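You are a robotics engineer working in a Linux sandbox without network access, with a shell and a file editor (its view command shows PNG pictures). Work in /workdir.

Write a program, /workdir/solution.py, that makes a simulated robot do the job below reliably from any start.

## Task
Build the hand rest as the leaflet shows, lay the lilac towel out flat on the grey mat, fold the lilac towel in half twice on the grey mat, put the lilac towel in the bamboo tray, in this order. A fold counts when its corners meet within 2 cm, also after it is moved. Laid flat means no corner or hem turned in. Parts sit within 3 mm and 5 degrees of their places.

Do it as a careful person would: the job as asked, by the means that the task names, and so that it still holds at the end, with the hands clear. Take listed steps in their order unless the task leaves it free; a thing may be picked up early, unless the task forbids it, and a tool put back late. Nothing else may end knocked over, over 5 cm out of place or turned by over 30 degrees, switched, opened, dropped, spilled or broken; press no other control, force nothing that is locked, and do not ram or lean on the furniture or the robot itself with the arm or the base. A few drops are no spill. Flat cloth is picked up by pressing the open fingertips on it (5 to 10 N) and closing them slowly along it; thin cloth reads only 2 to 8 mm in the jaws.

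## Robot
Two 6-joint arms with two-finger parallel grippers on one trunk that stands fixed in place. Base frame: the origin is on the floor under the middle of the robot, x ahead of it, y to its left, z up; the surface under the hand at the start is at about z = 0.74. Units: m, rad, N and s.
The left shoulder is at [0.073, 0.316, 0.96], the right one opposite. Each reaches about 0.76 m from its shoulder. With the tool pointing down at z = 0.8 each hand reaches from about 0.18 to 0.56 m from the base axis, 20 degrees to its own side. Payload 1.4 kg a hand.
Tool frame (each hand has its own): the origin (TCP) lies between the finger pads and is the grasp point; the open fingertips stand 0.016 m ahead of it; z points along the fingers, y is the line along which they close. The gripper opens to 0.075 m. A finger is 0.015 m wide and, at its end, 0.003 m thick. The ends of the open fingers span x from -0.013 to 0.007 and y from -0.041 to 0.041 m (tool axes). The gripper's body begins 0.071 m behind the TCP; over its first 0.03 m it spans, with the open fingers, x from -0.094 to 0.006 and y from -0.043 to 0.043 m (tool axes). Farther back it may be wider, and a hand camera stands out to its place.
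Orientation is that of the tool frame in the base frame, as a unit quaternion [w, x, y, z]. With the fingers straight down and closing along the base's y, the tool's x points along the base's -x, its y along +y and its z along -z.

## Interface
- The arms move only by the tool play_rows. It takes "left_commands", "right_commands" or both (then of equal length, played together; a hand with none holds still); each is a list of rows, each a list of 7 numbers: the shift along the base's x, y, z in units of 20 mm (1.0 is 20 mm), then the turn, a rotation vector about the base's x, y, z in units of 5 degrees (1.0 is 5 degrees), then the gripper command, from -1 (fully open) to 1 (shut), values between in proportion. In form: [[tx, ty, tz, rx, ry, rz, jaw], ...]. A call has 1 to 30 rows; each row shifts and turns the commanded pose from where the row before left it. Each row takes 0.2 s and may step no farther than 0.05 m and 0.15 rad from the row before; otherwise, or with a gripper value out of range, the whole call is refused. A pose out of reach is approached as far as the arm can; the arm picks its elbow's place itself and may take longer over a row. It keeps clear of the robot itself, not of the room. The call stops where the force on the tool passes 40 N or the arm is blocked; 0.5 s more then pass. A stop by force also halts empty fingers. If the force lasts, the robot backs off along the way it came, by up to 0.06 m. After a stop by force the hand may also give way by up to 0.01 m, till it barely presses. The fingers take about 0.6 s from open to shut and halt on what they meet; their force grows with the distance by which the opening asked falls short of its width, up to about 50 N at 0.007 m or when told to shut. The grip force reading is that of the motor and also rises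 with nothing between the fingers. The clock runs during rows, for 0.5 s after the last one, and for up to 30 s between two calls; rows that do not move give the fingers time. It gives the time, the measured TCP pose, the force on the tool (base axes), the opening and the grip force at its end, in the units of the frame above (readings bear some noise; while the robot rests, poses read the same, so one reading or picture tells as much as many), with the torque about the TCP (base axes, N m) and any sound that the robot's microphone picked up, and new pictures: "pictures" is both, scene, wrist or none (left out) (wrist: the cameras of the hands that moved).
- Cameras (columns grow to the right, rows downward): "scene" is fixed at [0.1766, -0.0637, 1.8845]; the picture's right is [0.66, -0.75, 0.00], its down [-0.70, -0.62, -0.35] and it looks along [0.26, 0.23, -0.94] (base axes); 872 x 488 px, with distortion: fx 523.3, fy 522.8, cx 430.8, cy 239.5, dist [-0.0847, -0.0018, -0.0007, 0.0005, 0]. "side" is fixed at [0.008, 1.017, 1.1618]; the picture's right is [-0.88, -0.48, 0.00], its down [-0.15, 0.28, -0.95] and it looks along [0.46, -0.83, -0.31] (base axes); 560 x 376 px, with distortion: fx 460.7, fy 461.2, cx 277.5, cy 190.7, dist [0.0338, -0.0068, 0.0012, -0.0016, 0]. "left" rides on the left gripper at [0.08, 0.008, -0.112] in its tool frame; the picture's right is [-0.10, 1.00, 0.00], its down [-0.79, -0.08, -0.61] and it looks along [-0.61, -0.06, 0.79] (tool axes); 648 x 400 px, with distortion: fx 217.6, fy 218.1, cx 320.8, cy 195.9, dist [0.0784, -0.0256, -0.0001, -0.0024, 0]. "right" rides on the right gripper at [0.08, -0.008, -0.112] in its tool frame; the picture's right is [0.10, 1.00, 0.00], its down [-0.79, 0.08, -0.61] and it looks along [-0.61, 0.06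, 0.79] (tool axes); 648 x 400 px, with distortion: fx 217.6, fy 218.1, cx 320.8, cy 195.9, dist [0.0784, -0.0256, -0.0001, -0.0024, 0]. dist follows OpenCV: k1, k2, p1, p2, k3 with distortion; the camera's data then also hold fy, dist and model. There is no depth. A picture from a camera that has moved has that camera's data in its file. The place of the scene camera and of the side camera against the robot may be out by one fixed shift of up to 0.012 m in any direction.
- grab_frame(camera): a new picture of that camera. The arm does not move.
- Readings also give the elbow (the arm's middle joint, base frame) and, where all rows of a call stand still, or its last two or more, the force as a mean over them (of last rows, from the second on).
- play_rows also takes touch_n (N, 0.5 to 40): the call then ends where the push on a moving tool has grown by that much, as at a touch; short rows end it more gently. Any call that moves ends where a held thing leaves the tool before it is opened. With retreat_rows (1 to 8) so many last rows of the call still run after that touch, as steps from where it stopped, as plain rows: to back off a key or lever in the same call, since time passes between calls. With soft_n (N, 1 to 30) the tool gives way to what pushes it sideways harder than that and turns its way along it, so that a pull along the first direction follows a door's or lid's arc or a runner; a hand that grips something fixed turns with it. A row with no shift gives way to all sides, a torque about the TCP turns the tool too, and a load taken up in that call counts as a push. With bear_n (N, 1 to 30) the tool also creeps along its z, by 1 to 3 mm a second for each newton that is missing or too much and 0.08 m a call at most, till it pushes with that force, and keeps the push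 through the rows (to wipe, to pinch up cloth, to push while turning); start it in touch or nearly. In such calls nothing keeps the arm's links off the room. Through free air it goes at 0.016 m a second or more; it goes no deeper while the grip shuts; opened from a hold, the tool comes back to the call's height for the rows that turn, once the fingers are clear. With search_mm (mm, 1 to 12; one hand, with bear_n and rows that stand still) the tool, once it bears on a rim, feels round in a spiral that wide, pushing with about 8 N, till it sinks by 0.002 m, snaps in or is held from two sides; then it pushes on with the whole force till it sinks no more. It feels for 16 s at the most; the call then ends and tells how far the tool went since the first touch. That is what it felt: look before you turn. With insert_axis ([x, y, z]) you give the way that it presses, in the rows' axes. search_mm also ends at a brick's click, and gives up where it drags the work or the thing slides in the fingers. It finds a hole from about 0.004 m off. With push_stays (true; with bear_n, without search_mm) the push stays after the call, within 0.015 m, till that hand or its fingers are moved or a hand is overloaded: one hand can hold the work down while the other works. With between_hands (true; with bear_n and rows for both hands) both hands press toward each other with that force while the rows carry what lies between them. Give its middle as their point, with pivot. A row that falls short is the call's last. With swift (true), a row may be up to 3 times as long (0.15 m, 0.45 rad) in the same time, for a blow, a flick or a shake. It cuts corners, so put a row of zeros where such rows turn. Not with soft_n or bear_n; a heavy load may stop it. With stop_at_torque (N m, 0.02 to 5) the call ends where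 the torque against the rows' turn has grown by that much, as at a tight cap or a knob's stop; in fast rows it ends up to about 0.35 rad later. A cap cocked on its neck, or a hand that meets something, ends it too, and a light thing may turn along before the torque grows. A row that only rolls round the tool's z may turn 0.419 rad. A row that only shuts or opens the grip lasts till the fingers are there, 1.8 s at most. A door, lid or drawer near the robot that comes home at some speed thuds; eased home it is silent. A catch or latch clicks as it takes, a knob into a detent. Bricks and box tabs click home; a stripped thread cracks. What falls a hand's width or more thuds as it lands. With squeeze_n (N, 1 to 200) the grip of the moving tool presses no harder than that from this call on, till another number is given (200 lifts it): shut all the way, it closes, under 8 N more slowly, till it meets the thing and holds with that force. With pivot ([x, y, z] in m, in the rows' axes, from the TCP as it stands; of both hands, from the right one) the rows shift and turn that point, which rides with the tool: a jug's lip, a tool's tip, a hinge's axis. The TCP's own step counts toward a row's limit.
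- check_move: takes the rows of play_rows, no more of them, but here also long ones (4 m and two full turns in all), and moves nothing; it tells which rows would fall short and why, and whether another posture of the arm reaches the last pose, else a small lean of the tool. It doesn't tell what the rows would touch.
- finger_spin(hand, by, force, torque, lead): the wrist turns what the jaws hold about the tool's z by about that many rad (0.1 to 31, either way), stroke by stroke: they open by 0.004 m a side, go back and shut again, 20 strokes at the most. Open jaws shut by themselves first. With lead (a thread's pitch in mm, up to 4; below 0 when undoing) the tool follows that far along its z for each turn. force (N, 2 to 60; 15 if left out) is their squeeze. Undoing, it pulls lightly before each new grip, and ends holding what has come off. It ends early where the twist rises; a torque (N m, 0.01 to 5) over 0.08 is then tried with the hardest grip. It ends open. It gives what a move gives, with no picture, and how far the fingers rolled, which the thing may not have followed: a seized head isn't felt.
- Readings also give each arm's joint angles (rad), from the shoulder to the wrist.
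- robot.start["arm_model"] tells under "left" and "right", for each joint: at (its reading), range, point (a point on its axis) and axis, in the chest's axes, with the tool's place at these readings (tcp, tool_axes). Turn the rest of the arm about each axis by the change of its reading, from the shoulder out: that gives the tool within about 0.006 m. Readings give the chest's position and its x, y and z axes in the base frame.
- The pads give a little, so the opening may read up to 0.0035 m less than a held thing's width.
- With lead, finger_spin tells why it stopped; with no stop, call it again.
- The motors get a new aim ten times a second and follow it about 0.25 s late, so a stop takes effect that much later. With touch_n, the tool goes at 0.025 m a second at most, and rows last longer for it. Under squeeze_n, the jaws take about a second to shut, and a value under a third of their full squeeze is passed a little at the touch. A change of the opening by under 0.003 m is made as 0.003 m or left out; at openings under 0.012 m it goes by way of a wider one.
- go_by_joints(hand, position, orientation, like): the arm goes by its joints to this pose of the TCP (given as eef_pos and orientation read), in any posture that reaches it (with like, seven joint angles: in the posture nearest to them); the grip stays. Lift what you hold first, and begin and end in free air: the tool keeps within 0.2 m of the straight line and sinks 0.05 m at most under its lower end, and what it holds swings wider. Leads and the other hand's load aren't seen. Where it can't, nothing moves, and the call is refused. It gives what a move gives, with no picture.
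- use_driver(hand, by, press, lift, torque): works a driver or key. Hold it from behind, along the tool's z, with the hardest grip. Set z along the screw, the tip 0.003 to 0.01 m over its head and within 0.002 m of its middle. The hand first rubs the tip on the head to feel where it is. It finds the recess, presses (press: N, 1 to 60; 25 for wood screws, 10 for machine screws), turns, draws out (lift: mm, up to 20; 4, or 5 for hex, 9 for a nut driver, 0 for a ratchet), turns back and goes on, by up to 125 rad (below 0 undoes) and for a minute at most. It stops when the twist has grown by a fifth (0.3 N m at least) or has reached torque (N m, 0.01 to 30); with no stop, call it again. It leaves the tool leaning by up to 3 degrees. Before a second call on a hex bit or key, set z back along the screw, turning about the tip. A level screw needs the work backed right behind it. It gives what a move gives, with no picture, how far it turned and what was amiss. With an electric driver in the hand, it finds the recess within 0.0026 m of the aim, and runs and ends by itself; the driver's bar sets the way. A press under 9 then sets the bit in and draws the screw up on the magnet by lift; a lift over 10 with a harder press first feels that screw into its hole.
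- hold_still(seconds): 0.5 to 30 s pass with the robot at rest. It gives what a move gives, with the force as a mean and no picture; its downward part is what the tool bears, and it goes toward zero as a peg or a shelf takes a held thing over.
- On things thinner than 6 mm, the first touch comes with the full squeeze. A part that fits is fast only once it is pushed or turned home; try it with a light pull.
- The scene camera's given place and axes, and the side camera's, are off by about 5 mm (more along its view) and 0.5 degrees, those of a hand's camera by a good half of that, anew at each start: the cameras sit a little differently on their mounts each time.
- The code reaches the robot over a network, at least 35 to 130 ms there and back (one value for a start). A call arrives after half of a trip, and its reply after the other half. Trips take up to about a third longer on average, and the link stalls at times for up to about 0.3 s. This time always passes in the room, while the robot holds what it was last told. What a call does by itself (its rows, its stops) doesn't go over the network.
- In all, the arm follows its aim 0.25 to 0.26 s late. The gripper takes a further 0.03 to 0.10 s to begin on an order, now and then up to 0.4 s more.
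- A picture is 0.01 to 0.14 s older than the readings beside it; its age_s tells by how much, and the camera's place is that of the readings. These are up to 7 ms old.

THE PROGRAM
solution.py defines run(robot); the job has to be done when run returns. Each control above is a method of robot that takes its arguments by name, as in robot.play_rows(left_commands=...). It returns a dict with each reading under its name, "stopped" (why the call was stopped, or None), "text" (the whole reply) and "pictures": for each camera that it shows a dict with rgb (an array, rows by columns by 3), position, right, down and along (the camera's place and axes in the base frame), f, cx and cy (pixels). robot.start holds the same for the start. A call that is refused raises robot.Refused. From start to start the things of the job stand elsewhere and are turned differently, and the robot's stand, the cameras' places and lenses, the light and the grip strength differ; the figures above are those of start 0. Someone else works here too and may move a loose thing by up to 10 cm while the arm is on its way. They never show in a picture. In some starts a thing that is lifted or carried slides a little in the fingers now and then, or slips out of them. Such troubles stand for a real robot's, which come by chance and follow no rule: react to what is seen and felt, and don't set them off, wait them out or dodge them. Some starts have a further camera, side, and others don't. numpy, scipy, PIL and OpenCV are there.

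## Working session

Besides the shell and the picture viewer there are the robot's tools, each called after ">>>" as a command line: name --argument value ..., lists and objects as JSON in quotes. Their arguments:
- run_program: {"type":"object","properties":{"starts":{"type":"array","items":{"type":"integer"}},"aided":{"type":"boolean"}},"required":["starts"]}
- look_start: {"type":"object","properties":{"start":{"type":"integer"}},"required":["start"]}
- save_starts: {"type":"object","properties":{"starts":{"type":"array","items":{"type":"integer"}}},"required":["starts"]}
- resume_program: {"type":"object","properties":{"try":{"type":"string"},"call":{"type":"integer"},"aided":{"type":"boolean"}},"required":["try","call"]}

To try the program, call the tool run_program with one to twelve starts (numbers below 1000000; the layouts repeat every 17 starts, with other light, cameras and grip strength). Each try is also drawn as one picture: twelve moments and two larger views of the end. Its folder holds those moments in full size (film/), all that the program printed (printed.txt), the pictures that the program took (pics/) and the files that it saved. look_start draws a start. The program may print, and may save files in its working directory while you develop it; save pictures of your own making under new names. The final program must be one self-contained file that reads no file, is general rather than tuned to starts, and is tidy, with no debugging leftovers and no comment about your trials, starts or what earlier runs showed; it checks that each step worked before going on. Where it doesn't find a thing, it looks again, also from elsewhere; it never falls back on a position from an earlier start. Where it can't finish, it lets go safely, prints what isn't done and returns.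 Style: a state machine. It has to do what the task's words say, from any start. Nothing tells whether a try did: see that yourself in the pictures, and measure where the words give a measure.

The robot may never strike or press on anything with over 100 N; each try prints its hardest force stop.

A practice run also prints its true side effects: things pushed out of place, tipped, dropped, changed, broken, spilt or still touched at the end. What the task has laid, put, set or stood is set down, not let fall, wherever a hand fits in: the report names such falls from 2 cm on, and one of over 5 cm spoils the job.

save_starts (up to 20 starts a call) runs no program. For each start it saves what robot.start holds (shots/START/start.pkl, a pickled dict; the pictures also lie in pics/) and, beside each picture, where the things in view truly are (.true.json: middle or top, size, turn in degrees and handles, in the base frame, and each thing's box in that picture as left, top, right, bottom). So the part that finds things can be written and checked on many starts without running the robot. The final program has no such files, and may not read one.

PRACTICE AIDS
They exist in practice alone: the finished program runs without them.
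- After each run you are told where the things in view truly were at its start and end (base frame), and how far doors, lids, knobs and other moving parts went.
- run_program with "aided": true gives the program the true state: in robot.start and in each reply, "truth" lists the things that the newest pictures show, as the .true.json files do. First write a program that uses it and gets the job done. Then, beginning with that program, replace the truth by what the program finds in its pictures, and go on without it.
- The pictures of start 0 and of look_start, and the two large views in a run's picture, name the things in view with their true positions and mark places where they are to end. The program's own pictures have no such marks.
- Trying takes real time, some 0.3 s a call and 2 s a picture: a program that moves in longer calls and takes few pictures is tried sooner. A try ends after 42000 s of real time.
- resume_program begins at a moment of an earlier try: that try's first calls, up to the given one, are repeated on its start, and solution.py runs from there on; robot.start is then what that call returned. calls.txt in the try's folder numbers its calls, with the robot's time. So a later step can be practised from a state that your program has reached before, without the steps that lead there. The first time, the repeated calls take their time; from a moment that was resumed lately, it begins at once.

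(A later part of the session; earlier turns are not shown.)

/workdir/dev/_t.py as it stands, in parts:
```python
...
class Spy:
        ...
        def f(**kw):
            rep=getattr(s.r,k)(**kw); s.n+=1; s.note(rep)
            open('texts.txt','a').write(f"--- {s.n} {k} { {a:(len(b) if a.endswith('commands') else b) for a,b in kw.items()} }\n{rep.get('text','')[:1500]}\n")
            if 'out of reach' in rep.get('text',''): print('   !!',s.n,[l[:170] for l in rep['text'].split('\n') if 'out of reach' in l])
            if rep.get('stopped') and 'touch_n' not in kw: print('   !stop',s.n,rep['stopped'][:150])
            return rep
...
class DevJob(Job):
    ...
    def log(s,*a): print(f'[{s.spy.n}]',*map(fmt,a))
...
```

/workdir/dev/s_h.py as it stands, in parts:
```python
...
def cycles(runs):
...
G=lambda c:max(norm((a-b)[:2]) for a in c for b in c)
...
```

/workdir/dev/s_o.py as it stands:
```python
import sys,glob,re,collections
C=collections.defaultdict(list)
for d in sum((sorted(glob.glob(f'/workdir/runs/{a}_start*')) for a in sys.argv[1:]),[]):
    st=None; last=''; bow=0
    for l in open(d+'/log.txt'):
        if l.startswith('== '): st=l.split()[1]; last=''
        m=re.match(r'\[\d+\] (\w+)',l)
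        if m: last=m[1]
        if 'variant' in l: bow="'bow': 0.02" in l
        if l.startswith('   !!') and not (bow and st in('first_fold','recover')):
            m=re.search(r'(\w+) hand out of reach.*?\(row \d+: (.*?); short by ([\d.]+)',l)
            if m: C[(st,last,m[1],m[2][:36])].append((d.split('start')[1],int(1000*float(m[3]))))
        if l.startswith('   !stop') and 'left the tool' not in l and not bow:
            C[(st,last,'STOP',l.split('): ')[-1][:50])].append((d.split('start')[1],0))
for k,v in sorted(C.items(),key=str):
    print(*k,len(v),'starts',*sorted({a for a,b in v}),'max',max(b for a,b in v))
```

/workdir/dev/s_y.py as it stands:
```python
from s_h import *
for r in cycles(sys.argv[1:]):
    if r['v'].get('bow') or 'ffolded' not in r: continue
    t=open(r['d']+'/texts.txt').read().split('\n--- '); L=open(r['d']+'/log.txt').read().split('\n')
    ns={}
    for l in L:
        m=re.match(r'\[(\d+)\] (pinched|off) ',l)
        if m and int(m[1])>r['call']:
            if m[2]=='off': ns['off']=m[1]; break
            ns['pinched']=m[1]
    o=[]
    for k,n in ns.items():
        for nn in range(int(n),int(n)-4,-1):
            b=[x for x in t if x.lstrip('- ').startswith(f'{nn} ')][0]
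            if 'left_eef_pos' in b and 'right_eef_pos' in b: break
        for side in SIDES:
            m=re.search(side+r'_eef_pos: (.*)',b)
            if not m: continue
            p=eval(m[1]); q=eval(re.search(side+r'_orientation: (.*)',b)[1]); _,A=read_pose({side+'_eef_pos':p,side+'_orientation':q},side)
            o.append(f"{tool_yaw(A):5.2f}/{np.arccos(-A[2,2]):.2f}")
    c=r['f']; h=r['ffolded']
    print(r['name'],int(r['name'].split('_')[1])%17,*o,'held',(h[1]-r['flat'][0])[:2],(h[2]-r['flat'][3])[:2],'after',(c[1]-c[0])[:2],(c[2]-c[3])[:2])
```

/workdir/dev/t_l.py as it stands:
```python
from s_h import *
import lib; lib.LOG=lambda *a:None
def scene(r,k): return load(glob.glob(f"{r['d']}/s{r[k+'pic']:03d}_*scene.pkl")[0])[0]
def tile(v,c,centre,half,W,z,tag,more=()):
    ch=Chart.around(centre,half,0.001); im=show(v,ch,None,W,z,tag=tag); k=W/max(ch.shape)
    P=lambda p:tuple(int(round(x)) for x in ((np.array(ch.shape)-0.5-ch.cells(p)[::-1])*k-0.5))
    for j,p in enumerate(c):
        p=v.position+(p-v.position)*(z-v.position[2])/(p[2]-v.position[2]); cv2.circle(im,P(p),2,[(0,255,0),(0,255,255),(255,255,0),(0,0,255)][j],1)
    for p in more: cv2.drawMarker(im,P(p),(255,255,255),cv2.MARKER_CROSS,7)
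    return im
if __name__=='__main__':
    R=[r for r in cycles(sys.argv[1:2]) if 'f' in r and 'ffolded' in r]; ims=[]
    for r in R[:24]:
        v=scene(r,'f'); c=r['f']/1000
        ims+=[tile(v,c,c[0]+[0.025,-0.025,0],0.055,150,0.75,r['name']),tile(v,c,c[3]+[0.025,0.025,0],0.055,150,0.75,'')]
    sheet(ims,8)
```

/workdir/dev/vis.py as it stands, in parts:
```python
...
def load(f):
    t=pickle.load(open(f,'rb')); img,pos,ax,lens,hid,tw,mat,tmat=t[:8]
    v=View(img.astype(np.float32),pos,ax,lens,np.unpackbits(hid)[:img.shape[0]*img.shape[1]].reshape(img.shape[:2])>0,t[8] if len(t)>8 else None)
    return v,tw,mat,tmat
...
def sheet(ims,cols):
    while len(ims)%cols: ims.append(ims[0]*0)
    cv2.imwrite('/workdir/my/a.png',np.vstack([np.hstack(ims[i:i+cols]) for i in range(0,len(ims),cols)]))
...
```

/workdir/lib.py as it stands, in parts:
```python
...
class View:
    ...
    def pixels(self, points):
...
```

>>> run_program --starts '[59,60,61,64,66,67,68,69,70,71,72,73]' --aided true

```text
start 59: the program ran to its end; ended at 1060 s after 650 calls; force stops 0; side effects: none; picture: runs/081_start59/film.png
truly, at the start (base frame, m): hand rest foot middle [0.546, 0.151, 0.75], turned -97.0 degrees; wrist cushion middle [0.565, 0.325, 0.76], turned 173.0 degrees; gold post middle [0.353, 0.402, 0.772], turned -68.0 degrees; gold post middle [0.61, 0.404, 0.772], turned 33.0 degrees; gold post middle [0.43, 0.191, 0.772], turned 13.0 degrees; lilac towel middle [0.386, -0.367, 0.76], its own corners [[0.453, -0.279, 0.743], [0.421, -0.407, 0.743], [0.447, -0.472, 0.743], [0.269, -0.305, 0.749]], 33% lying open; grey mat top [0.462, -0.05, 0.741], turned -90.0 degrees; tray top [0.627, -0.38, 0.745], turned -90.0 degrees
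truly, at the end (base frame, m): hand rest foot middle [0.436, 0.478, 0.749], turned -22.0 degrees; wrist cushion middle [0.436, 0.478, 0.821], turned 158.0 degrees; gold post middle [0.5, 0.452, 0.779], turned -51.0 degrees; gold post middle [0.371, 0.505, 0.779], turned 56.0 degrees; gold post middle [0.436, 0.478, 0.779], turned 53.0 degrees; lilac towel middle [0.627, -0.393, 0.757], its own corners [[0.55, -0.322, 0.759], [0.551, -0.327, 0.765], [0.552, -0.338, 0.748], [0.552, -0.324, 0.754]], 26% lying open; grey mat top [0.462, -0.05, 0.741], turned -90.0 degrees; tray top [0.627, -0.38, 0.745], turned -90.0 degrees; bamboo tray middle [0.627, -0.38, 0.752], turned -90.0 degrees

start 60: the program ran to its end; ended at 951 s after 598 calls; force stops 0; side effects: none; picture: runs/081_start60/film.png
truly, at the start (base frame, m): hand rest foot middle [0.358, 0.209, 0.75], turned -142.0 degrees; wrist cushion middle [0.518, 0.466, 0.76], turned -54.0 degrees; gold post middle [0.486, 0.254, 0.772], turned 67.0 degrees; gold post middle [0.331, 0.426, 0.772], turned -113.0 degrees; gold post middle [0.549, 0.217, 0.772], turned 18.0 degrees; lilac towel middle [0.331, -0.374, 0.76], its own corners [[0.396, -0.282, 0.743], [0.375, -0.415, 0.742], [0.401, -0.467, 0.744], [0.184, -0.339, 0.748]], 37% lying open; grey mat top [0.412, 0.0, 0.741], turned -90.0 degrees; tray top [0.577, -0.33, 0.745], turned -90.0 degrees; leaflet middle [0.759, 0.191, 0.873], turned -83.0 degrees
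truly, at the end (base frame, m): hand rest foot middle [0.364, 0.337, 0.749], turned 173.0 degrees; wrist cushion middle [0.363, 0.337, 0.821], turned -7.0 degrees; gold post middle [0.294, 0.346, 0.779], turned 87.0 degrees; gold post middle [0.433, 0.328, 0.779], turned -132.0 degrees; gold post middle [0.363, 0.337, 0.779], turned -72.0 degrees; lilac towel middle [0.345, -0.002, 0.748], its own corners [[0.28, -0.136, 0.76], [0.249, 0.14, 0.751], [0.28, 0.136, 0.744], [0.283, -0.149, 0.746]], 50% lying open; grey mat top [0.412, 0.0, 0.741], turned -90.0 degrees; tray top [0.577, -0.33, 0.745], turned -90.0 degrees; bamboo tray middle [0.577, -0.33, 0.752], turned -90.0 degrees; leaflet middle [0.759, 0.191, 0.873], turned -83.0 degrees

start 61: the program ran to its end; ended at 1278 s after 820 calls; force stops 0; side effects: none; picture: runs/081_start61/film.png
truly, at the start (base frame, m): hand rest foot middle [0.406, 0.179, 0.75], turned -71.0 degrees; wrist cushion middle [0.452, 0.402, 0.76], turned 105.0 degrees; gold post middle [0.28, 0.196, 0.772], turned -83.0 degrees; gold post middle [0.315, 0.314, 0.772], turned 177.0 degrees; gold post middle [0.269, 0.285, 0.772], turned -50.0 degrees; lilac towel middle [0.335, -0.423, 0.76], its own corners [[0.387, -0.315, 0.743], [0.398, -0.442, 0.743], [0.424, -0.491, 0.746], [0.201, -0.398, 0.749]], 32% lying open; grey mat top [0.412, -0.05, 0.741], turned -90.0 degrees; tray top [0.577, -0.38, 0.745], turned -90.0 degrees; bamboo tray middle [0.577, -0.38, 0.752], turned -90.0 degrees
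truly, at the end (base frame, m): hand rest foot middle [0.509, 0.237, 0.749], turned 4.0 degrees; wrist cushion middle [0.509, 0.238, 0.821], turned -176.0 degrees; gold post middle [0.509, 0.237, 0.779], turned -64.0 degrees; gold post middle [0.579, 0.242, 0.779], turned -88.0 degrees; gold post middle [0.439, 0.232, 0.779], turned -55.0 degrees; lilac towel middle [0.569, -0.389, 0.757], its own corners [[0.493, -0.319, 0.76], [0.491, -0.332, 0.764], [0.499, -0.323, 0.748], [0.5, -0.317, 0.753]], 26% lying open; grey mat top [0.412, -0.05, 0.741], turned -90.0 degrees; tray top [0.577, -0.38, 0.745], turned -90.0 degrees; bamboo tray middle [0.577, -0.38, 0.752], turned -90.0 degrees

start 64: the program ran to its end; ended at 1142 s after 738 calls; force stops 0; side effects: none; picture: runs/081_start64/film.png
truly, at the start (base frame, m): hand rest foot middle [0.543, 0.184, 0.75], turned 22.0 degrees; wrist cushion middle [0.484, 0.371, 0.76], turned 153.0 degrees; gold post middle [0.354, 0.191, 0.772], turned 122.0 degrees; gold post middle [0.307, 0.284, 0.772], turned 37.0 degrees; gold post middle [0.328, 0.425, 0.772], turned 48.0 degrees; lilac towel middle [0.406, -0.406, 0.76], its own corners [[0.474, -0.311, 0.743], [0.444, -0.439, 0.743], [0.47, -0.498, 0.749], [0.274, -0.355, 0.75]], 33% lying open; grey mat top [0.462, -0.05, 0.741], turned -90.0 degrees; tray top [0.627, -0.38, 0.745], turned -90.0 degrees
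truly, at the end (base frame, m): hand rest foot middle [0.459, 0.277, 0.749], turned -24.0 degrees; wrist cushion middle [0.459, 0.277, 0.821], turned 156.0 degrees; gold post middle [0.523, 0.249, 0.779], turned 135.0 degrees; gold post middle [0.459, 0.277, 0.779], turned 37.0 degrees; gold post middle [0.394, 0.306, 0.779], turned 25.0 degrees; lilac towel middle [0.353, -0.023, 0.748], its own corners [[0.291, -0.171, 0.747], [0.284, 0.119, 0.744], [0.278, 0.119, 0.751], [0.273, -0.16, 0.756]], 51% lying open; grey mat top [0.462, -0.05, 0.741], turned -90.0 degrees; tray top [0.627, -0.38, 0.745], turned -90.0 degrees; bamboo tray middle [0.627, -0.38, 0.752], turned -90.0 degrees

start 66: the program ran to its end; ended at 1601 s after 965 calls; force stops 0; side effects: none; picture: runs/081_start66/film.png
truly, at the start (base frame, m): hand rest foot middle [0.577, 0.367, 0.75], turned 45.0 degrees; wrist cushion middle [0.411, 0.507, 0.76], turned 1.0 degrees; gold post middle [0.421, 0.426, 0.772], turned -106.0 degrees; gold post middle [0.339, 0.568, 0.772], turned 125.0 degrees; gold post middle [0.347, 0.389, 0.772], turned -55.0 degrees; lilac towel middle [0.451, -0.23, 0.761], its own corners [[0.549, -0.17, 0.743], [0.489, -0.274, 0.743], [0.484, -0.34, 0.75], [0.357, -0.132, 0.75]], 30% lying open; grey mat top [0.512, 0.15, 0.741], turned -90.0 degrees; tray top [0.677, -0.18, 0.745], turned -90.0 degrees
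truly, at the end (base frame, m): hand rest foot middle [0.452, 0.51, 0.749], turned 135.0 degrees; wrist cushion middle [0.451, 0.511, 0.821], turned -45.0 degrees; gold post middle [0.402, 0.56, 0.779], turned -88.0 degrees; gold post middle [0.502, 0.461, 0.779], turned 118.0 degrees; gold post middle [0.451, 0.51, 0.779], turned -45.0 degrees; lilac towel middle [0.684, -0.173, 0.757], its own corners [[0.619, -0.1, 0.766], [0.625, -0.096, 0.748], [0.627, -0.096, 0.754], [0.633, -0.08, 0.772]], 27% lying open; grey mat top [0.512, 0.15, 0.741], turned -90.0 degrees; tray top [0.677, -0.18, 0.745], turned -90.0 degrees; bamboo tray middle [0.677, -0.18, 0.752], turned -90.0 degrees

start 67: the program ran to its end; ended at 882 s after 563 calls; force stops 0; side effects: none; picture: runs/081_start67/film.png
truly, at the start (base frame, m): hand rest foot middle [0.55, 0.405, 0.749], turned -6.0 degrees; wrist cushion middle [0.522, 0.624, 0.76], turned -84.0 degrees; gold post middle [0.317, 0.486, 0.772], turned 125.0 degrees; gold post middle [0.415, 0.543, 0.772], turned -125.0 degrees; gold post middle [0.361, 0.43, 0.772], turned -21.0 degrees; lilac towel middle [0.385, -0.184, 0.76], its own corners [[0.463, -0.1, 0.743], [0.417, -0.221, 0.742], [0.448, -0.274, 0.746], [0.255, -0.127, 0.749]], 34% lying open; grey mat top [0.462, 0.15, 0.741], turned -90.0 degrees; tray top [0.627, -0.18, 0.745], turned -90.0 degrees
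truly, at the end (base frame, m): hand rest foot middle [0.368, 0.62, 0.749], turned 40.0 degrees; wrist cushion middle [0.367, 0.619, 0.821], turned -140.0 degrees; gold post middle [0.368, 0.62, 0.779], turned 135.0 degrees; gold post middle [0.421, 0.665, 0.779], turned -114.0 degrees; gold post middle [0.314, 0.575, 0.779], turned 3.0 degrees; lilac towel middle [0.629, -0.18, 0.757], its own corners [[0.549, -0.108, 0.754], [0.55, -0.122, 0.77], [0.554, -0.126, 0.748], [0.559, -0.117, 0.752]], 27% lying open; grey mat top [0.462, 0.15, 0.741], turned -90.0 degrees; tray top [0.627, -0.18, 0.745], turned -90.0 degrees; bamboo tray middle [0.627, -0.18, 0.752], turned -90.0 degrees

start 68: the program ran to its end; ended at 1512 s after 874 calls; force stops 0; side effects: none; picture: runs/081_start68/film.png
truly, at the start (base frame, m): hand rest foot middle [0.501, 0.342, 0.75], turned -159.0 degrees; wrist cushion middle [0.499, 0.481, 0.76], turned -3.0 degrees; gold post middle [0.276, 0.423, 0.772], turned 84.0 degrees; gold post middle [0.305, 0.332, 0.772], turned -16.0 degrees; gold post middle [0.288, 0.472, 0.772], turned -135.0 degrees; lilac towel middle [0.339, -0.218, 0.76], its own corners [[0.403, -0.126, 0.743], [0.368, -0.259, 0.743], [0.385, -0.331, 0.743], [0.221, -0.157, 0.749]], 36% lying open; grey mat top [0.412, 0.1, 0.741], turned -90.0 degrees; tray top [0.577, -0.23, 0.745], turned -90.0 degrees; bamboo tray middle [0.577, -0.23, 0.752], turned -90.0 degrees
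truly, at the end (base frame, m): hand rest foot middle [0.342, 0.617, 0.749], turned -160.0 degrees; wrist cushion middle [0.343, 0.617, 0.821], turned 20.0 degrees; gold post middle [0.342, 0.617, 0.779], turned 101.0 degrees; gold post middle [0.276, 0.593, 0.779], turned 27.0 degrees; gold post middle [0.408, 0.641, 0.779], turned -126.0 degrees; lilac towel middle [0.415, 0.077, 0.745], its own corners [[0.267, 0.224, 0.75], [0.262, -0.063, 0.753], [0.558, -0.074, 0.744], [0.558, 0.224, 0.744]], 100% lying open; grey mat top [0.412, 0.1, 0.741], turned -90.0 degrees; tray top [0.577, -0.23, 0.745], turned -90.0 degrees

start 69: the program ran to its end; ended at 1111 s after 686 calls; force stops 0; side effects: none; picture: runs/081_start69/film.png
truly, at the start (base frame, m): hand rest foot middle [0.505, 0.261, 0.75], turned -171.0 degrees; wrist cushion middle [0.525, 0.435, 0.76], turned 7.0 degrees; gold post middle [0.376, 0.37, 0.772], turned -170.0 degrees; gold post middle [0.597, 0.348, 0.772], turned 2.0 degrees; gold post middle [0.32, 0.334, 0.772], turned 140.0 degrees; lilac towel middle [0.421, -0.288, 0.761], its own corners [[0.495, -0.207, 0.743], [0.45, -0.32, 0.742], [0.476, -0.394, 0.754], [0.302, -0.215, 0.749]], 32% lying open; grey mat top [0.512, 0.05, 0.741], turned -90.0 degrees; tray top [0.677, -0.28, 0.745], turned -90.0 degrees
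truly, at the end (base frame, m): hand rest foot middle [0.433, 0.549, 0.749], turned -141.0 degrees; wrist cushion middle [0.433, 0.55, 0.821], turned 39.0 degrees; gold post middle [0.488, 0.593, 0.779], turned 121.0 degrees; gold post middle [0.378, 0.505, 0.779], turned 29.0 degrees; gold post middle [0.433, 0.549, 0.779], turned 168.0 degrees; lilac towel middle [0.675, -0.291, 0.757], its own corners [[0.604, -0.228, 0.75], [0.609, -0.217, 0.769], [0.607, -0.215, 0.76], [0.615, -0.208, 0.749]], 26% lying open; grey mat top [0.512, 0.05, 0.741], turned -90.0 degrees; tray top [0.677, -0.28, 0.745], turned -90.0 degrees; bamboo tray middle [0.677, -0.28, 0.752], turned -90.0 degrees

start 70: the program ran to its end; ended at 940 s after 592 calls; force stops 0; side effects: none; picture: runs/081_start70/film.png
truly, at the start (base frame, m): hand rest foot middle [0.381, 0.238, 0.749], turned 84.0 degrees; wrist cushion middle [0.63, 0.198, 0.76], turned 3.0 degrees; gold post middle [0.485, 0.31, 0.772], turned -2.0 degrees; gold post middle [0.636, 0.278, 0.772], turned -178.0 degrees; gold post middle [0.346, 0.414, 0.772], turned -141.0 degrees; lilac towel middle [0.43, -0.365, 0.759], its own corners [[0.523, -0.297, 0.743], [0.468, -0.412, 0.743], [0.462, -0.482, 0.745], [0.324, -0.272, 0.749]], 36% lying open; grey mat top [0.512, -0.05, 0.741], turned -90.0 degrees; tray top [0.677, -0.38, 0.745], turned -90.0 degrees
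truly, at the end (base frame, m): hand rest foot middle [0.408, 0.358, 0.749], turned 39.0 degrees; wrist cushion middle [0.409, 0.358, 0.821], turned 39.0 degrees; gold post middle [0.354, 0.314, 0.779], turned 0.0 degrees; gold post middle [0.409, 0.358, 0.779], turned -166.0 degrees; gold post middle [0.464, 0.402, 0.779], turned -149.0 degrees; lilac towel middle [0.676, -0.398, 0.757], its own corners [[0.605, -0.336, 0.748], [0.6, -0.335, 0.766], [0.602, -0.325, 0.761], [0.604, -0.328, 0.755]], 25% lying open; grey mat top [0.512, -0.05, 0.741], turned -90.0 degrees; tray top [0.677, -0.38, 0.745], turned -90.0 degrees; bamboo tray middle [0.677, -0.38, 0.752], turned -90.0 degrees

start 71: the program ran to its end; ended at 233 s after 80 calls; force stops 0; side effects: none; picture: runs/081_start71/film.png
truly, at the start (base frame, m): hand rest foot middle [0.641, 0.435, 0.749], turned 78.0 degrees; wrist cushion middle [0.494, 0.513, 0.76], turned 64.0 degrees; gold post middle [0.383, 0.397, 0.772], turned -6.0 degrees; gold post middle [0.342, 0.414, 0.772], turned 12.0 degrees; gold post middle [0.388, 0.564, 0.772], turned -144.0 degrees; lilac towel middle [0.442, -0.239, 0.759], its own corners [[0.511, -0.144, 0.743], [0.48, -0.274, 0.743], [0.515, -0.323, 0.746], [0.297, -0.2, 0.75]], 35% lying open; grey mat top [0.512, 0.1, 0.741], turned -90.0 degrees; tray top [0.677, -0.23, 0.745], turned -90.0 degrees
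truly, at the end (base frame, m): hand rest foot middle [0.631, 0.535, 0.749], turned 79.0 degrees; wrist cushion middle [0.487, 0.245, 0.761], turned 49.0 degrees; gold post middle [0.383, 0.397, 0.772], turned -6.0 degrees; gold post middle [0.342, 0.414, 0.772], turned 12.0 degrees; gold post middle [0.388, 0.564, 0.772], turned -144.0 degrees; lilac towel middle [0.442, -0.239, 0.759], its own corners [[0.511, -0.144, 0.743], [0.48, -0.274, 0.743], [0.515, -0.323, 0.746], [0.297, -0.2, 0.75]], 35% lying open; grey mat top [0.512, 0.1, 0.741], turned -90.0 degrees; tray top [0.677, -0.23, 0.745], turned -90.0 degrees

start 72: the program ran to its end; ended at 1197 s after 777 calls; force stops 0; side effects: none; picture: runs/081_start72/film.png
truly, at the start (base frame, m): hand rest foot middle [0.438, 0.254, 0.749], turned 3.0 degrees; wrist cushion middle [0.497, 0.426, 0.76], turned 62.0 degrees; gold post middle [0.285, 0.263, 0.772], turned -144.0 degrees; gold post middle [0.32, 0.411, 0.772], turned -6.0 degrees; gold post middle [0.262, 0.48, 0.772], turned 33.0 degrees; lilac towel middle [0.353, -0.375, 0.76], its own corners [[0.427, -0.286, 0.743], [0.387, -0.411, 0.743], [0.424, -0.462, 0.746], [0.212, -0.331, 0.751]], 34% lying open; grey mat top [0.412, 0.0, 0.741], turned -90.0 degrees; tray top [0.577, -0.33, 0.745], turned -90.0 degrees
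truly, at the end (base frame, m): hand rest foot middle [0.398, 0.528, 0.749], turned 33.0 degrees; wrist cushion middle [0.396, 0.528, 0.821], turned 34.0 degrees; gold post middle [0.339, 0.49, 0.779], turned -99.0 degrees; gold post middle [0.456, 0.567, 0.779], turned 5.0 degrees; gold post middle [0.397, 0.528, 0.779], turned 24.0 degrees; lilac towel middle [0.326, 0.001, 0.748], its own corners [[0.263, -0.139, 0.759], [0.269, -0.153, 0.749], [0.252, 0.136, 0.744], [0.227, 0.138, 0.749]], 50% lying open; grey mat top [0.412, 0.0, 0.741], turned -90.0 degrees; tray top [0.577, -0.33, 0.745], turned -90.0 degrees; bamboo tray middle [0.577, -0.33, 0.752], turned -90.0 degrees

start 73: the program ran to its end; ended at 1042 s after 682 calls; force stops 0; side effects: none; picture: runs/081_start73/film.png
truly, at the start (base frame, m): hand rest foot middle [0.508, 0.223, 0.75], turned -34.0 degrees; wrist cushion middle [0.545, 0.417, 0.76], turned 38.0 degrees; gold post middle [0.297, 0.236, 0.772], turned -71.0 degrees; gold post middle [0.324, 0.344, 0.772], turned -22.0 degrees; gold post middle [0.38, 0.306, 0.772], turned 90.0 degrees; lilac towel middle [0.369, -0.29, 0.759], its own corners [[0.456, -0.215, 0.743], [0.41, -0.335, 0.743], [0.414, -0.399, 0.747], [0.248, -0.214, 0.748]], 35% lying open; grey mat top [0.462, 0.0, 0.741], turned -90.0 degrees; tray top [0.627, -0.33, 0.745], turned -90.0 degrees; bamboo tray middle [0.627, -0.33, 0.752], turned -90.0 degrees
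truly, at the end (base frame, m): hand rest foot middle [0.395, 0.455, 0.749], turned 26.0 degrees; wrist cushion middle [0.396, 0.455, 0.821], turned 26.0 degrees; gold post middle [0.332, 0.424, 0.779], turned -32.0 degrees; gold post middle [0.458, 0.485, 0.779], turned -8.0 degrees; gold post middle [0.396, 0.455, 0.779], turned 113.0 degrees; lilac towel middle [0.455, -0.018, 0.745], its own corners [[0.297, 0.121, 0.746], [0.591, 0.133, 0.744], [0.603, -0.164, 0.744], [0.305, -0.161, 0.747]], 98% lying open; grey mat top [0.462, 0.0, 0.741], turned -90.0 degrees; tray top [0.627, -0.33, 0.745], turned -90.0 degrees
```

```bash
cd /workdir && python3 dev/s_h.py 081; tail -32 runs/081_start71/log.txt | cut -c1-200; python3 dev/s_o.py 081
```

```text
81_59  L 58 -93 R287  49 f:the towel slipped out of the f;
81_59  L  0   6 R -4  19 |r 4.2   0   7,  0  14,  3  12 G14/17 |4.9   1  11, -1  14, -3   7 G14/12 s:a hand did not get over the to;
81_59  L 10  10 R -6  19 |r 4.2  11  14,  0  12, 11  16 G19/18 |8.4   7  17, -7  11, -5  11 G18/15 s:a hand did not get over the to;
81_59  L  1   3 R -6  19 |r 4.2  -4  12, -5  17,  3  17 G18/20 |6.8   0  14, -2  16, -1  11 G16/21 s:a hand did not get over the to;
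81_60  L -3   4 R  0  15 |r 4.2  -4   5,-10   0, -3  -2 G10/13 |7.0   0   7, -7   5, -7  -2 G11/ 9 s:a hand did not get over the to;
81_60  L-27  -1 R -4  17 
81_60  L-36  -6 R -3  21 
81_60  L-31   4 R -3  13 
81_61  L-29   7 R-31  16 
81_61  L-30 -11 R -5  18 
81_61  L 11  -1 R  0  14 |r 4.3   5   0,  2   1,  4  -2 G 5/13 |4.6   5   3,  2   2, -6 -11 G18/14 s:a hand did not get over the to;
81_61  L  1   3 R -4  20 |r 4.1   3   6, -7  -1,  0  -2 G12/16 |6.4   1   6, -6   4, -8  -9 G17/13 s:a hand did not get over the to;
81_64  L -1   7 R  2  23 |r 4.3  -1   7, -2   8,  0   1 G 8/15 |6.1   0   9, -1  11, -6  -4 G16/18 s:a hand did not get over the to;
81_64  L  3   4 R  1  17 |r 4.3   4   7, -4   3, -3   3 G 9/23 |6.8   5  10, -4  11, -7   3 G14/12 s:a hand did not get over the to;
81_64  L  2   1 R  7  17 s:a hand did not get over the to;
81_64  L -6   0 R-18  11 
81_66  L-17  13 R-13  12 
81_66  L  4   6 R-31  18 
81_66  L-14   3 R -9   8 |l 4.1 -14  -5, -8  22, -9  -4 G28/ 0 s:a hand did not get over the to;
81_66  L  0   4 R  2  10 |l 4.1  -1   3,  3  29, -5   6 G29/31 |6.0   2   0,  8  16, -6  -4 G24/24 s:a hand did not get over the to;p:the towel slipped out of the f;
81_67  L-10   9 R-20  13 |l 3.9  -9   9, -7  18, 13  17 G23/25 |6.7 -10  12,-11  21,  2  15 G24/22 s:a hand did not get over the to;
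81_67  L  4  11 R -3   8 |l 4.2   5  12, -2  21,  6   8 G21/29 |7.0   6  14, -1  22,  1   5 G22/17 s:a hand did not get over the to;
81_67  L  4  11 R  0  22 |l 3.9   6   9, -2  17,  6   8 G17/23 |6.4   5   9, -5  18, -4   4 G19/19 s:a hand did not get over the to;
81_68  L-28  -1 R -6  20 
81_68  L -3  10 R -7  19 |l 4.0  -1   7, -5  23,  4  11 G24/28 |5.0   2   5, -8  20, -5   6 G22/22 s:a hand did not get over the to;
81_68  L-30   2 R -1  15 
81_68  L-32   1 R -3  18 
81_69  L  3  32 R  5  21 |r 4.3  -2  35, -8  32,-11  29 G35/19 |4.8  25  18, 21  16,  9   8 G31/32 s:a hand did not get over the to;
81_69  L293 -10 R291  -9 f:the towel slipped out of the f;
81_69  L  2  10 R  0  16 |r 4.5   5  13, -2   5,  7  -4 G17/22 |5.0   5  13, -3   5, -5  -8 G23/24 s:a hand did not get over the to;
81_69  L  1  15 R -5  18 |r 4.6   4  19, -2  13,  2  13 G19/18 |4.1  11  20,  3  13,  5  11 G23/17 s:a hand did not get over the to;
81_70  L  1   8 R -2  22 |r 4.0   1   9, -6  13,  0   4 G14/26 |6.7   1   9, -6  12, -6  -2 G14/15 s:a hand did not get over the to;
81_70  L  4   5 R 14  19 |r 4.3   3   8, -2   2,-10   2 G14/18 |4.7   8  10,  4   6,-11   1 G21/24 s:a hand did not get over the to;
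81_70  L  0  -1 R -3  14 |r 4.3  -5   5, -6   8, -2   4 G10/21 |4.5  -1   8, -3  11, -5   1 G11/16 s:a hand did not get over the to;
81_72  L-33  -3 R -3  22 
81_72  L  2   9 R -4  21 |r 3.8   2  10, -6   5,  2   6 G10/23 |6.3   2  13, -4  10, -2   4 G13/17 s:a hand did not get over the to;
81_72  L-36   1 R -8  15 
81_72  L-25   2 R -6  15 
81_73  L-26   2 R  1  22 
81_73  L -4   0 R -2  18 |r 4.5  -5   1,  0   2,  3  -2 G 9/18 |4.4  -1   5,  5   7,  0  -8 G16/14 s:a hand did not get over the to;
81_73  L-29  -6 R  1  18 
81_73  L -1   2 R -3  20 s:a hand did not get over the to;
[76] trouble s13
     T st foot(626 532 749)y79t0 cushion(483 241 761)y49t0 (379 393 772)t0 (337 410 772)t0 (383 560 772)t0
fit post: there is no way to take a post to the foot
== recover call 76 t=109.8 real=313
== survey_parts call 76 t=109.8 real=313
   s14 ([False, False, False], [1, 1, 1])
     T st foot(626 532 749)y79t0 cushion(483 241 761)y49t0 (379 393 772)t0 (337 410 772)t0 (383 560 772)t0
== fit_post call 77 t=109.8 real=320
[77] trouble s14
     T st foot(626 532 749)y79t0 cushion(483 241 761)y49t0 (379 393 772)t0 (337 410 772)t0 (383 560 772)t0
fit post: there is no way to take a post to the foot
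== recover call 77 t=109.8 real=326
== survey_parts call 77 t=109.8 real=326
   s15 ([False, False, False], [1, 1, 1])
     T st foot(626 532 749)y79t0 cushion(483 241 761)y49t0 (379 393 772)t0 (337 410 772)t0 (383 560 772)t0
== fit_post call 78 t=109.8 real=333
[78] trouble s15
     T st foot(626 532 749)y79t0 cushion(483 241 761)y49t0 (379 393 772)t0 (337 410 772)t0 (383 560 772)t0
fit post: there is no way to take a post to the foot
== recover call 78 t=109.8 real=338
== survey_parts call 78 t=109.8 real=338
   s16 ([False, False, False], [1, 1, 1])
     T st foot(626 532 749)y79t0 cushion(483 241 761)y49t0 (379 393 772)t0 (337 410 772)t0 (383 560 772)t0
== fit_post call 79 t=109.8 real=345
[79] trouble s16
     T st foot(626 532 749)y79t0 cushion(483 241 761)y49t0 (379 393 772)t0 (337 410 772)t0 (383 560 772)t0
fit post: there is no way to take a post to the foot
== recover call 79 t=109.8 real=350
== survey_parts call 79 t=109.8 real=350
   s17 ([False, False, False], [1, 1, 1])
     T st foot(626 532 749)y79t0 cushion(483 241 761)y49t0 (379 393 772)t0 (337 410 772)t0 (383 560 772)t0
Not done: build the hand rest, lay the towel out flat, fold the towel once, fold the towel again, put the towel in the tray
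first_fold pinched left the arm can't take that pose from th 1 starts 67 max 10
first_fold pinched right the arm would meet the other arm 1 starts 64 max 10
pull_towel bear right the arm is stretched 1 starts 66 max 0
pull_towel dragged right the arm can't take that pose from th 1 starts 61 max 10
pull_towel dragged right the arm is stretched 23 starts 59 60 61 64 66 67 68 69 70 72 73 max 17
pull_towel look right the arm would meet the robot's body 5 starts 68 72 73 max 23
pull_towel pinched right joint 4 at its end (1 is at the shou 1 starts 61 max 21
pull_towel pinched right the arm is stretched 2 starts 66 max 10
recover  left the arm would meet the other arm 51 starts 59 60 61 64 69 70 72 73 max 28
recover  right the arm would meet the other arm 1 starts 72 max 15
second_fold  right the arm would meet the other arm 18 starts 59 60 61 64 69 70 72 73 max 38
second_fold edge left the arm would meet the other arm 6 starts 66 67 68 max 26
second_fold folded right the arm can't take that pose from th 9 starts 60 64 69 70 73 max 19
second_fold folded right joint 4 at its end (1 is at the shou 5 starts 59 61 72 max 20
spread_towel hang left the arm would meet the other arm 8 starts 60 61 max 8
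spread_towel hang right the arm would meet the other arm 7 starts 61 max 10
spread_towel laid left the arm would meet the robot's body 7 starts 72 max 9
spread_towel look left the arm would meet the robot's body 3 starts 67 68 72 max 12
spread_towel look right the arm would meet the robot's body 2 starts 68 max 23
spread_towel pair right the arm would meet the other arm 1 starts 61 max 6
spread_towel pinched left the arm is stretched 1 starts 69 max 17
survey_towel  left the arm would meet the robot's body 1 starts 72 max 18
survey_towel  left the arm would meet the other arm 15 starts 59 61 64 73 max 26
unfold_towel  right the arm would meet the other arm 11 starts 60 61 64 66 68 72 73 max 23
unfold_towel dragged right the arm can't take that pose from th 1 starts 61 max 3
unfold_towel dragged right the arm is stretched 17 starts 59 60 64 66 67 68 69 70 72 73 max 19
```

```bash
cd /workdir && python3 dev/s_y.py 081 | cut -c1-140; cat dev/vis.py | head -40
```

```text
81_59 8 -0.77/0.49  0.69/0.36 -2.38/0.05  2.32/0.01 held [ 3 -3] [ 7 28] after [0 6] [-4 19]
81_59 8 -0.74/0.50  0.68/0.36 -2.40/0.03  2.31/0.01 held [10 -4] [ 7 26] after [10 10] [-6 19]
81_59 8 -0.69/0.44  0.69/0.35 -2.38/0.05  2.31/0.01 held [ 4 -2] [ 7 27] after [1 3] [-6 19]
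81_60 9 -0.76/0.45  0.73/0.40 -0.76/0.01  0.74/0.03 held [ 6 -3] [13 25] after [-3  4] [ 0 15]
81_60 9 -0.78/0.49  0.70/0.32 -0.79/0.00  0.71/0.03 held [ 6 -5] [11 24] after [-27  -1] [-4 17]
81_60 9 -0.71/0.35  0.70/0.31 -0.71/0.00  0.70/0.03 held [ 7 -7] [15 26] after [-36  -6] [-3 21]
81_60 9 -0.70/0.41  0.75/0.41 -0.70/0.01  0.77/0.03 held [ 4 -2] [11 24] after [-31   4] [-3 13]
81_61 10 -0.43/0.35  0.69/0.30 -0.43/0.03  0.68/0.05 held [ 4 -2] [14 26] after [-29   7] [-31  16]
81_61 10 -0.56/0.40  0.74/0.34 -0.56/0.04  0.74/0.04 held [ 7 -3] [11 24] after [-30 -11] [-5 18]
81_61 10 -0.54/0.39  0.73/0.34 -0.54/0.05  0.73/0.04 held [16 -7] [12 24] after [11 -1] [ 0 14]
81_61 10 -0.57/0.36  0.74/0.29 -0.57/0.03  0.75/0.04 held [ 9 -4] [10 28] after [1 3] [-4 20]
81_64 13 -0.67/0.42  0.66/0.40 -2.36/0.03  2.29/0.02 held [ 2 -3] [11 28] after [-1  7] [ 2 23]
81_64 13 -0.54/0.38  0.68/0.41 -2.34/0.04  2.30/0.02 held [ 5 -1] [10 28] after [3 4] [ 1 17]
81_64 13 -0.53/0.39  0.66/0.40 -2.33/0.06  2.24/0.02 held [ 5 -8] [18 28] after [2 1] [ 7 17]
81_64 13 -0.52/0.38  0.67/0.40 -2.17/0.04  2.32/0.03 held [ 5 -6] [11 32] after [-6  0] [-18  11]
81_66 15 -0.61/0.60  0.67/0.74 -1.85/0.02  2.34/0.09 held [12  1] [17 26] after [-17  13] [-13  12]
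81_66 15 -0.72/0.66  0.67/0.66 -1.86/0.03  2.32/0.09 held [17 -3] [20 27] after [4 6] [-31  18]
81_66 15 -0.65/0.60  0.23/0.71 -1.91/0.02  2.35/0.08 held [ 7 -1] [15 28] after [-14   3] [-9  8]
81_66 15 -0.63/0.56  0.52/0.75 -1.87/0.02  2.40/0.08 held [ 9 -2] [ 7 32] after [0 4] [ 2 10]
81_67 16 -0.78/0.47  0.87/0.69 -0.76/0.13  2.45/0.02 held [5 0] [11 31] after [-10   9] [-20  13]
81_67 16 -0.83/0.46  0.86/0.69 -1.95/0.12  2.43/0.02 held [8 0] [15 27] after [ 4 11] [-3  8]
81_67 16 -0.75/0.47  0.80/0.59 -1.97/0.11  2.43/0.01 held [8 1] [13 27] after [ 4 11] [ 0 22]
81_68 0 -0.65/0.37  0.70/0.41 -0.66/0.07  0.72/0.05 held [ 7 -5] [12 28] after [-28  -1] [-6 20]
81_68 0 -0.65/0.38  0.68/0.45 -0.67/0.06  0.71/0.05 held [6 1] [10 28] after [-3 10] [-7 19]
81_68 0 -0.64/0.37  0.68/0.40 -0.66/0.07  0.69/0.05 held [ 7 -1] [16 28] after [-30   2] [-1 15]
81_68 0 -0.59/0.37  0.72/0.40 -0.61/0.07  2.36/0.04 held [ 7 -1] [ 8 29] after [-32   1] [-3 18]
81_69 1 -0.65/0.56  0.75/0.65 -2.25/0.13  2.33/0.03 held [25 11] [15 28] after [ 3 32] [ 5 21]
81_69 1 -0.89/0.73  0.84/0.69 -2.27/0.11  2.37/0.03 held [10 -4] [13 26] after [ 2 10] [ 0 16]
81_69 1 -0.80/0.63  0.71/0.60 -2.33/0.15  2.39/0.02 held [17 -3] [10 26] after [ 1 15] [-5 18]
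81_70 2 -0.80/0.60  0.77/0.63 -2.39/0.06  2.34/0.06 held [8 2] [ 9 26] after [1 8] [-2 22]
81_70 2 -0.78/0.65  0.78/0.63 -2.40/0.06  2.34/0.07 held [ 9 -3] [13 26] after [4 5] [14 19]
81_70 2 -0.82/0.69  0.74/0.64 -2.40/0.05  2.32/0.05 held [ 6 -1] [ 9 24] after [ 0 -1] [-3 14]
81_72 4 -0.72/0.36  0.70/0.34 -0.75/0.06  0.73/0.03 held [4 0] [14 29] after [-33  -3] [-3 22]
81_72 4 -0.70/0.36  0.70/0.30 -0.73/0.07  0.71/0.02 held [10 -1] [11 29] after [2 9] [-4 21]
81_72 4 -0.67/0.36  0.80/0.39 -0.70/0.06  0.81/0.02 held [11 -3] [11 25] after [-36   1] [-8 15]
81_72 4 -0.72/0.32  0.76/0.39 -0.75/0.06  0.78/0.02 held [10 -6] [10 26] after [-25   2] [-6 15]
81_73 5 -0.69/0.47  0.73/0.44 -0.68/0.02  2.34/0.05 held [ 8 -3] [12 26] after [-26   2] [ 1 22]
81_73 5 -0.68/0.47  0.72/0.43 -0.68/0.02  2.36/0.04 held [10 -5] [ 7 27] after [-4  0] [-2 18]
81_73 5 -0.65/0.42  0.75/0.44 -0.65/0.02  2.35/0.06 held [ 7 -7] [17 27] after [-29  -6] [ 1 18]
81_73 5 -0.62/0.34  0.86/0.49 -0.62/0.02  2.39/0.04 held [ 3 -2] [ 6 32] after [-1  2] [-3 20]
import sys; sys.path.insert(0,'/workdir')
from lib import *
import pickle,glob,os
np.set_printoptions(precision=3,suppress=True,linewidth=200)
def load(f):
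    t=pickle.load(open(f,'rb')); img,pos,ax,lens,hid,tw,mat,tmat=t[:8]
    v=View(img.astype(np.float32),pos,ax,lens,np.unpackbits(hid)[:img.shape[0]*img.shape[1]].reshape(img.shape[:2])>0,t[8] if len(t)>8 else None)
    return v,tw,mat,tmat
def show(v,ch,o,W,z=0.745,marks=(),tag=''):
    d,sh=ch.drawn(v,z); d[~sh]*=0.4; k=W/max(ch.shape)
    g=np.log(0.45)/np.log(d.mean()/255); im=cv2.resize((255*(d/255)**min(g,1)).astype(np.uint8)[:,:,::-1].transpose(1,0,2)[::-1,::-1].copy(),None,fx=k,fy=k)
    P=lambda p:tuple(int(round(x)) for x in ((np.array(ch.shape)-0.5-ch.cells(p)[::-1])*k-0.5))
    if o:
        for p in o.points[::2]: cv2.circle(im,P(p),0,(0,255,255),1)
        for c in o.corners():
            cv2.line(im,P(c.tip),P(c.tip+0.02*c.inward),(0,0,255),1); cv2.putText(im,f'{c.score*100:.0f}',P(c.tip-0.012*c.inward),0,0.45,(0,0,255),1)
    for p in marks: cv2.circle(im,P(p),4,(0,255,0),1)
    out=np.zeros((W,W,3),np.uint8); out[:im.shape[0],:im.shape[1]]=im[:W,:W]; cv2.putText(out,tag,(3,14),0,0.45,(0,255,0),1); return out
def sheet(ims,cols):
    while len(ims)%cols: ims.append(ims[0]*0)
    cv2.imwrite('/workdir/my/a.png',np.vstack([np.hstack(ims[i:i+cols]) for i in range(0,len(ims),cols)]))
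def loadT(f):
    v,tw,mat,tmat=load(f); T=pickle.load(open(f,'rb'))[9]; mine=lambda p:placed(np.array(p)-tmat[:3],mat)
    P={n:Solid.level(mine(T[n]['centre']),np.radians(T[n]['yaw'])+mat[3]) for n in ('hand rest foot','wrist cushion') if n in T}
    P['posts']=[Solid.level(mine(t['centre'])) for t in T['posts'] if t['tilt']<20]; P['lying']=[mine(t['centre']) for t in T['posts'] if t['tilt']>=20]
    return v,P,mat
def overlay(v,pts,centre,half,W,tag=''):
    k=W/(2*half); c=np.array(centre).round(); M=np.array([[k,0,-k*(c[0]-half)],[0,k,-k*(c[1]-half)]])
    im=cv2.warpAffine(v.image[:,:,::-1],M,(W,W),flags=cv2.INTER_CUBIC).clip(0,255); g=np.log(0.45)/np.log(max(im.mean(),20)/255); im=(255*(im/255)**min(g,1)).astype(np.uint8)
    for p in pts:
        px=v.pixels(p)
        for q in px[v.shows(px)]: cv2.circle(im,tuple((M@np.r_[q,1]*16).round().astype(int).tolist()),14,(255,0,0),-1,cv2.LINE_AA,4)
    im=np.ascontiguousarray(im[::-1,::-1]); cv2.putText(im,tag,(3,14),0,0.45,(0,255,0),1); return im
```

```bash
cd /workdir && cat > dev/t_u.py <<'EOF'
from t_l import *
def half_views(r):
    fs=[f for f in sorted(glob.glob(f"{r['d']}/s*_half_*.pkl")) if r['fpic']<int(f.split('/')[-1][1:4])<=r['fpic']+2]
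    return {f.split('_')[-1][:-4]:load(f)[0] for f in fs}
if __name__=='__main__':
    R=[r for r in cycles(sys.argv[1:2]) if 'f' in r and 'ffolded' in r]; ims=[]; a=int(sys.argv[2])
    for r in R[a:a+12]:
        V=half_views(r); c=r['f']/1000
        if len(V)<2: continue
        ims+=[tile(V['left'],c,c[0]+[0.02,-0.025,0],0.06,230,0.749,r['name']),tile(V['right'],c,c[3]+[0.02,0.025,0],0.06,230,0.749,'')]
    sheet(ims,6)
EOF
python3 dev/t_u.py 081 0
```

```text
(no output)
```

View /workdir/my/a.png

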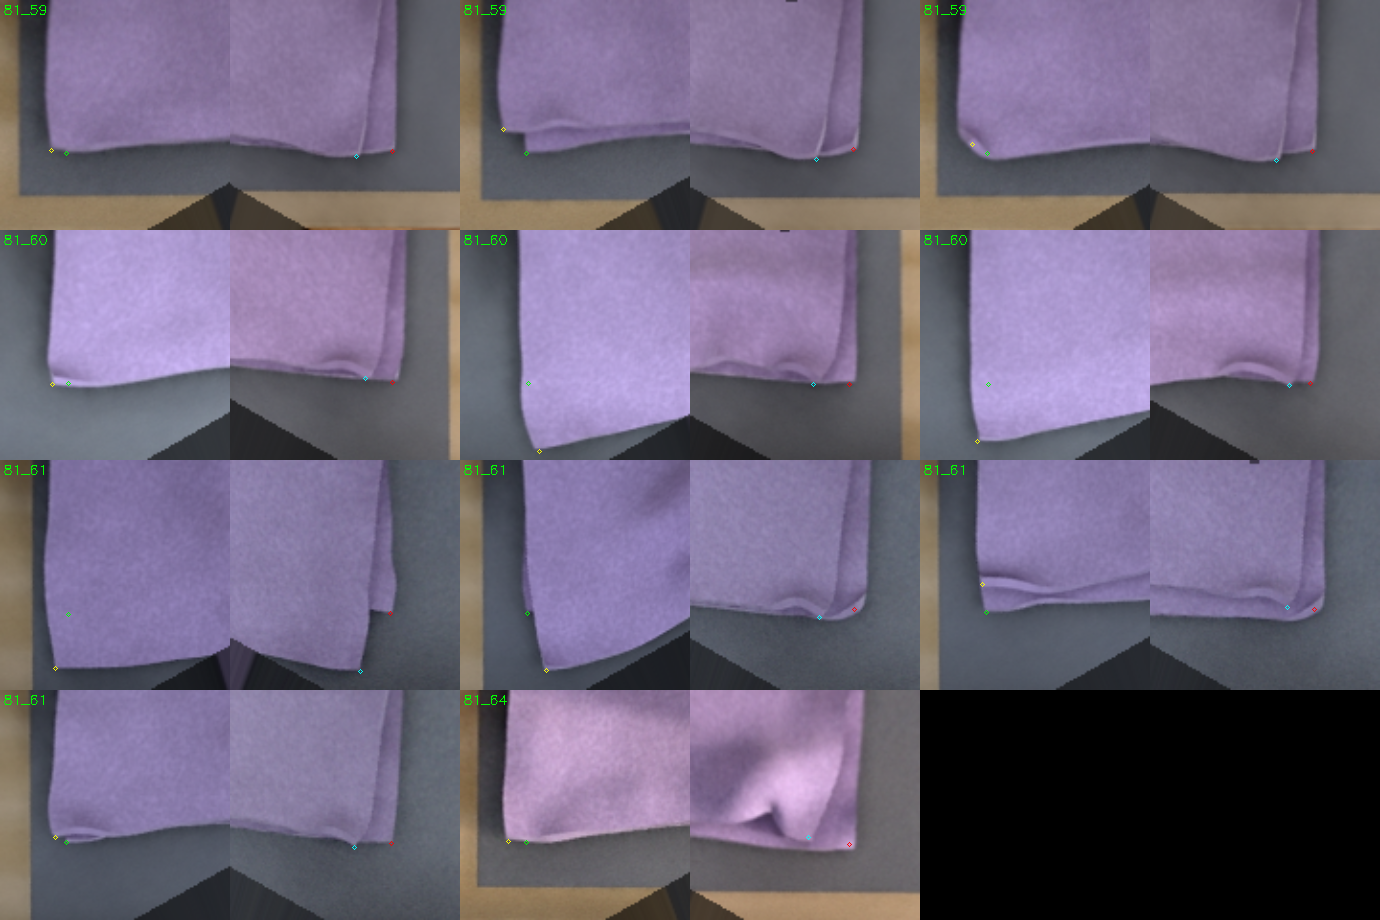

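```bash
cd /workdir && cat > dev/t_v.py <<'EOF'
from t_l import *
def peeks(r):
    o={}
    for k in range(1,4):
        for f in glob.glob(f"{r['d']}/s{r['ppic']+k:03d}_*_right.pkl"):
            if f.split('_')[-2] in('top','obl','near'): o[f.split('_')[-2]]=load(f)[0]
    return o
def crop(v,c,half,W,tag):
    px=v.pixels(c); m=px.mean(0).round(); k=W/(2*half); M=np.array([[k,0,-k*(m[0]-half)],[0,k,-k*(m[1]-half)]])
    im=cv2.warpAffine(v.image[:,:,::-1],M,(W,W),flags=cv2.INTER_CUBIC).clip(0,255); g=np.log(0.45)/np.log(max(im.mean(),20)/255); im=(255*(im/255)**min(g,1)).astype(np.uint8)
    for j,q in enumerate(px): cv2.circle(im,tuple((M@np.r_[q,1]).round().astype(int).tolist()),2,[(0,255,0),(0,255,255),(255,255,0),(0,0,255)][j],1)
    cv2.putText(im,tag,(3,14),0,0.45,(0,255,0),1); return im
if __name__=='__main__':
    R=[r for r in cycles(sys.argv[1:2]) if 'p' in r and 'pdown' in r]; ims=[]; a=int(sys.argv[2])
    for r in R[a:a+8]:
        V=peeks(r); c=r['p']/1000
        ims+=[crop(V[k],c,45,230,f"{r['name']} G{G(r['p']):.0f}") if k in V else np.zeros((230,230,3),np.uint8) for k in('top','obl','near')]
    sheet(ims,6)
EOF
python3 dev/t_v.py 081 8
```

```text
(no output)
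```

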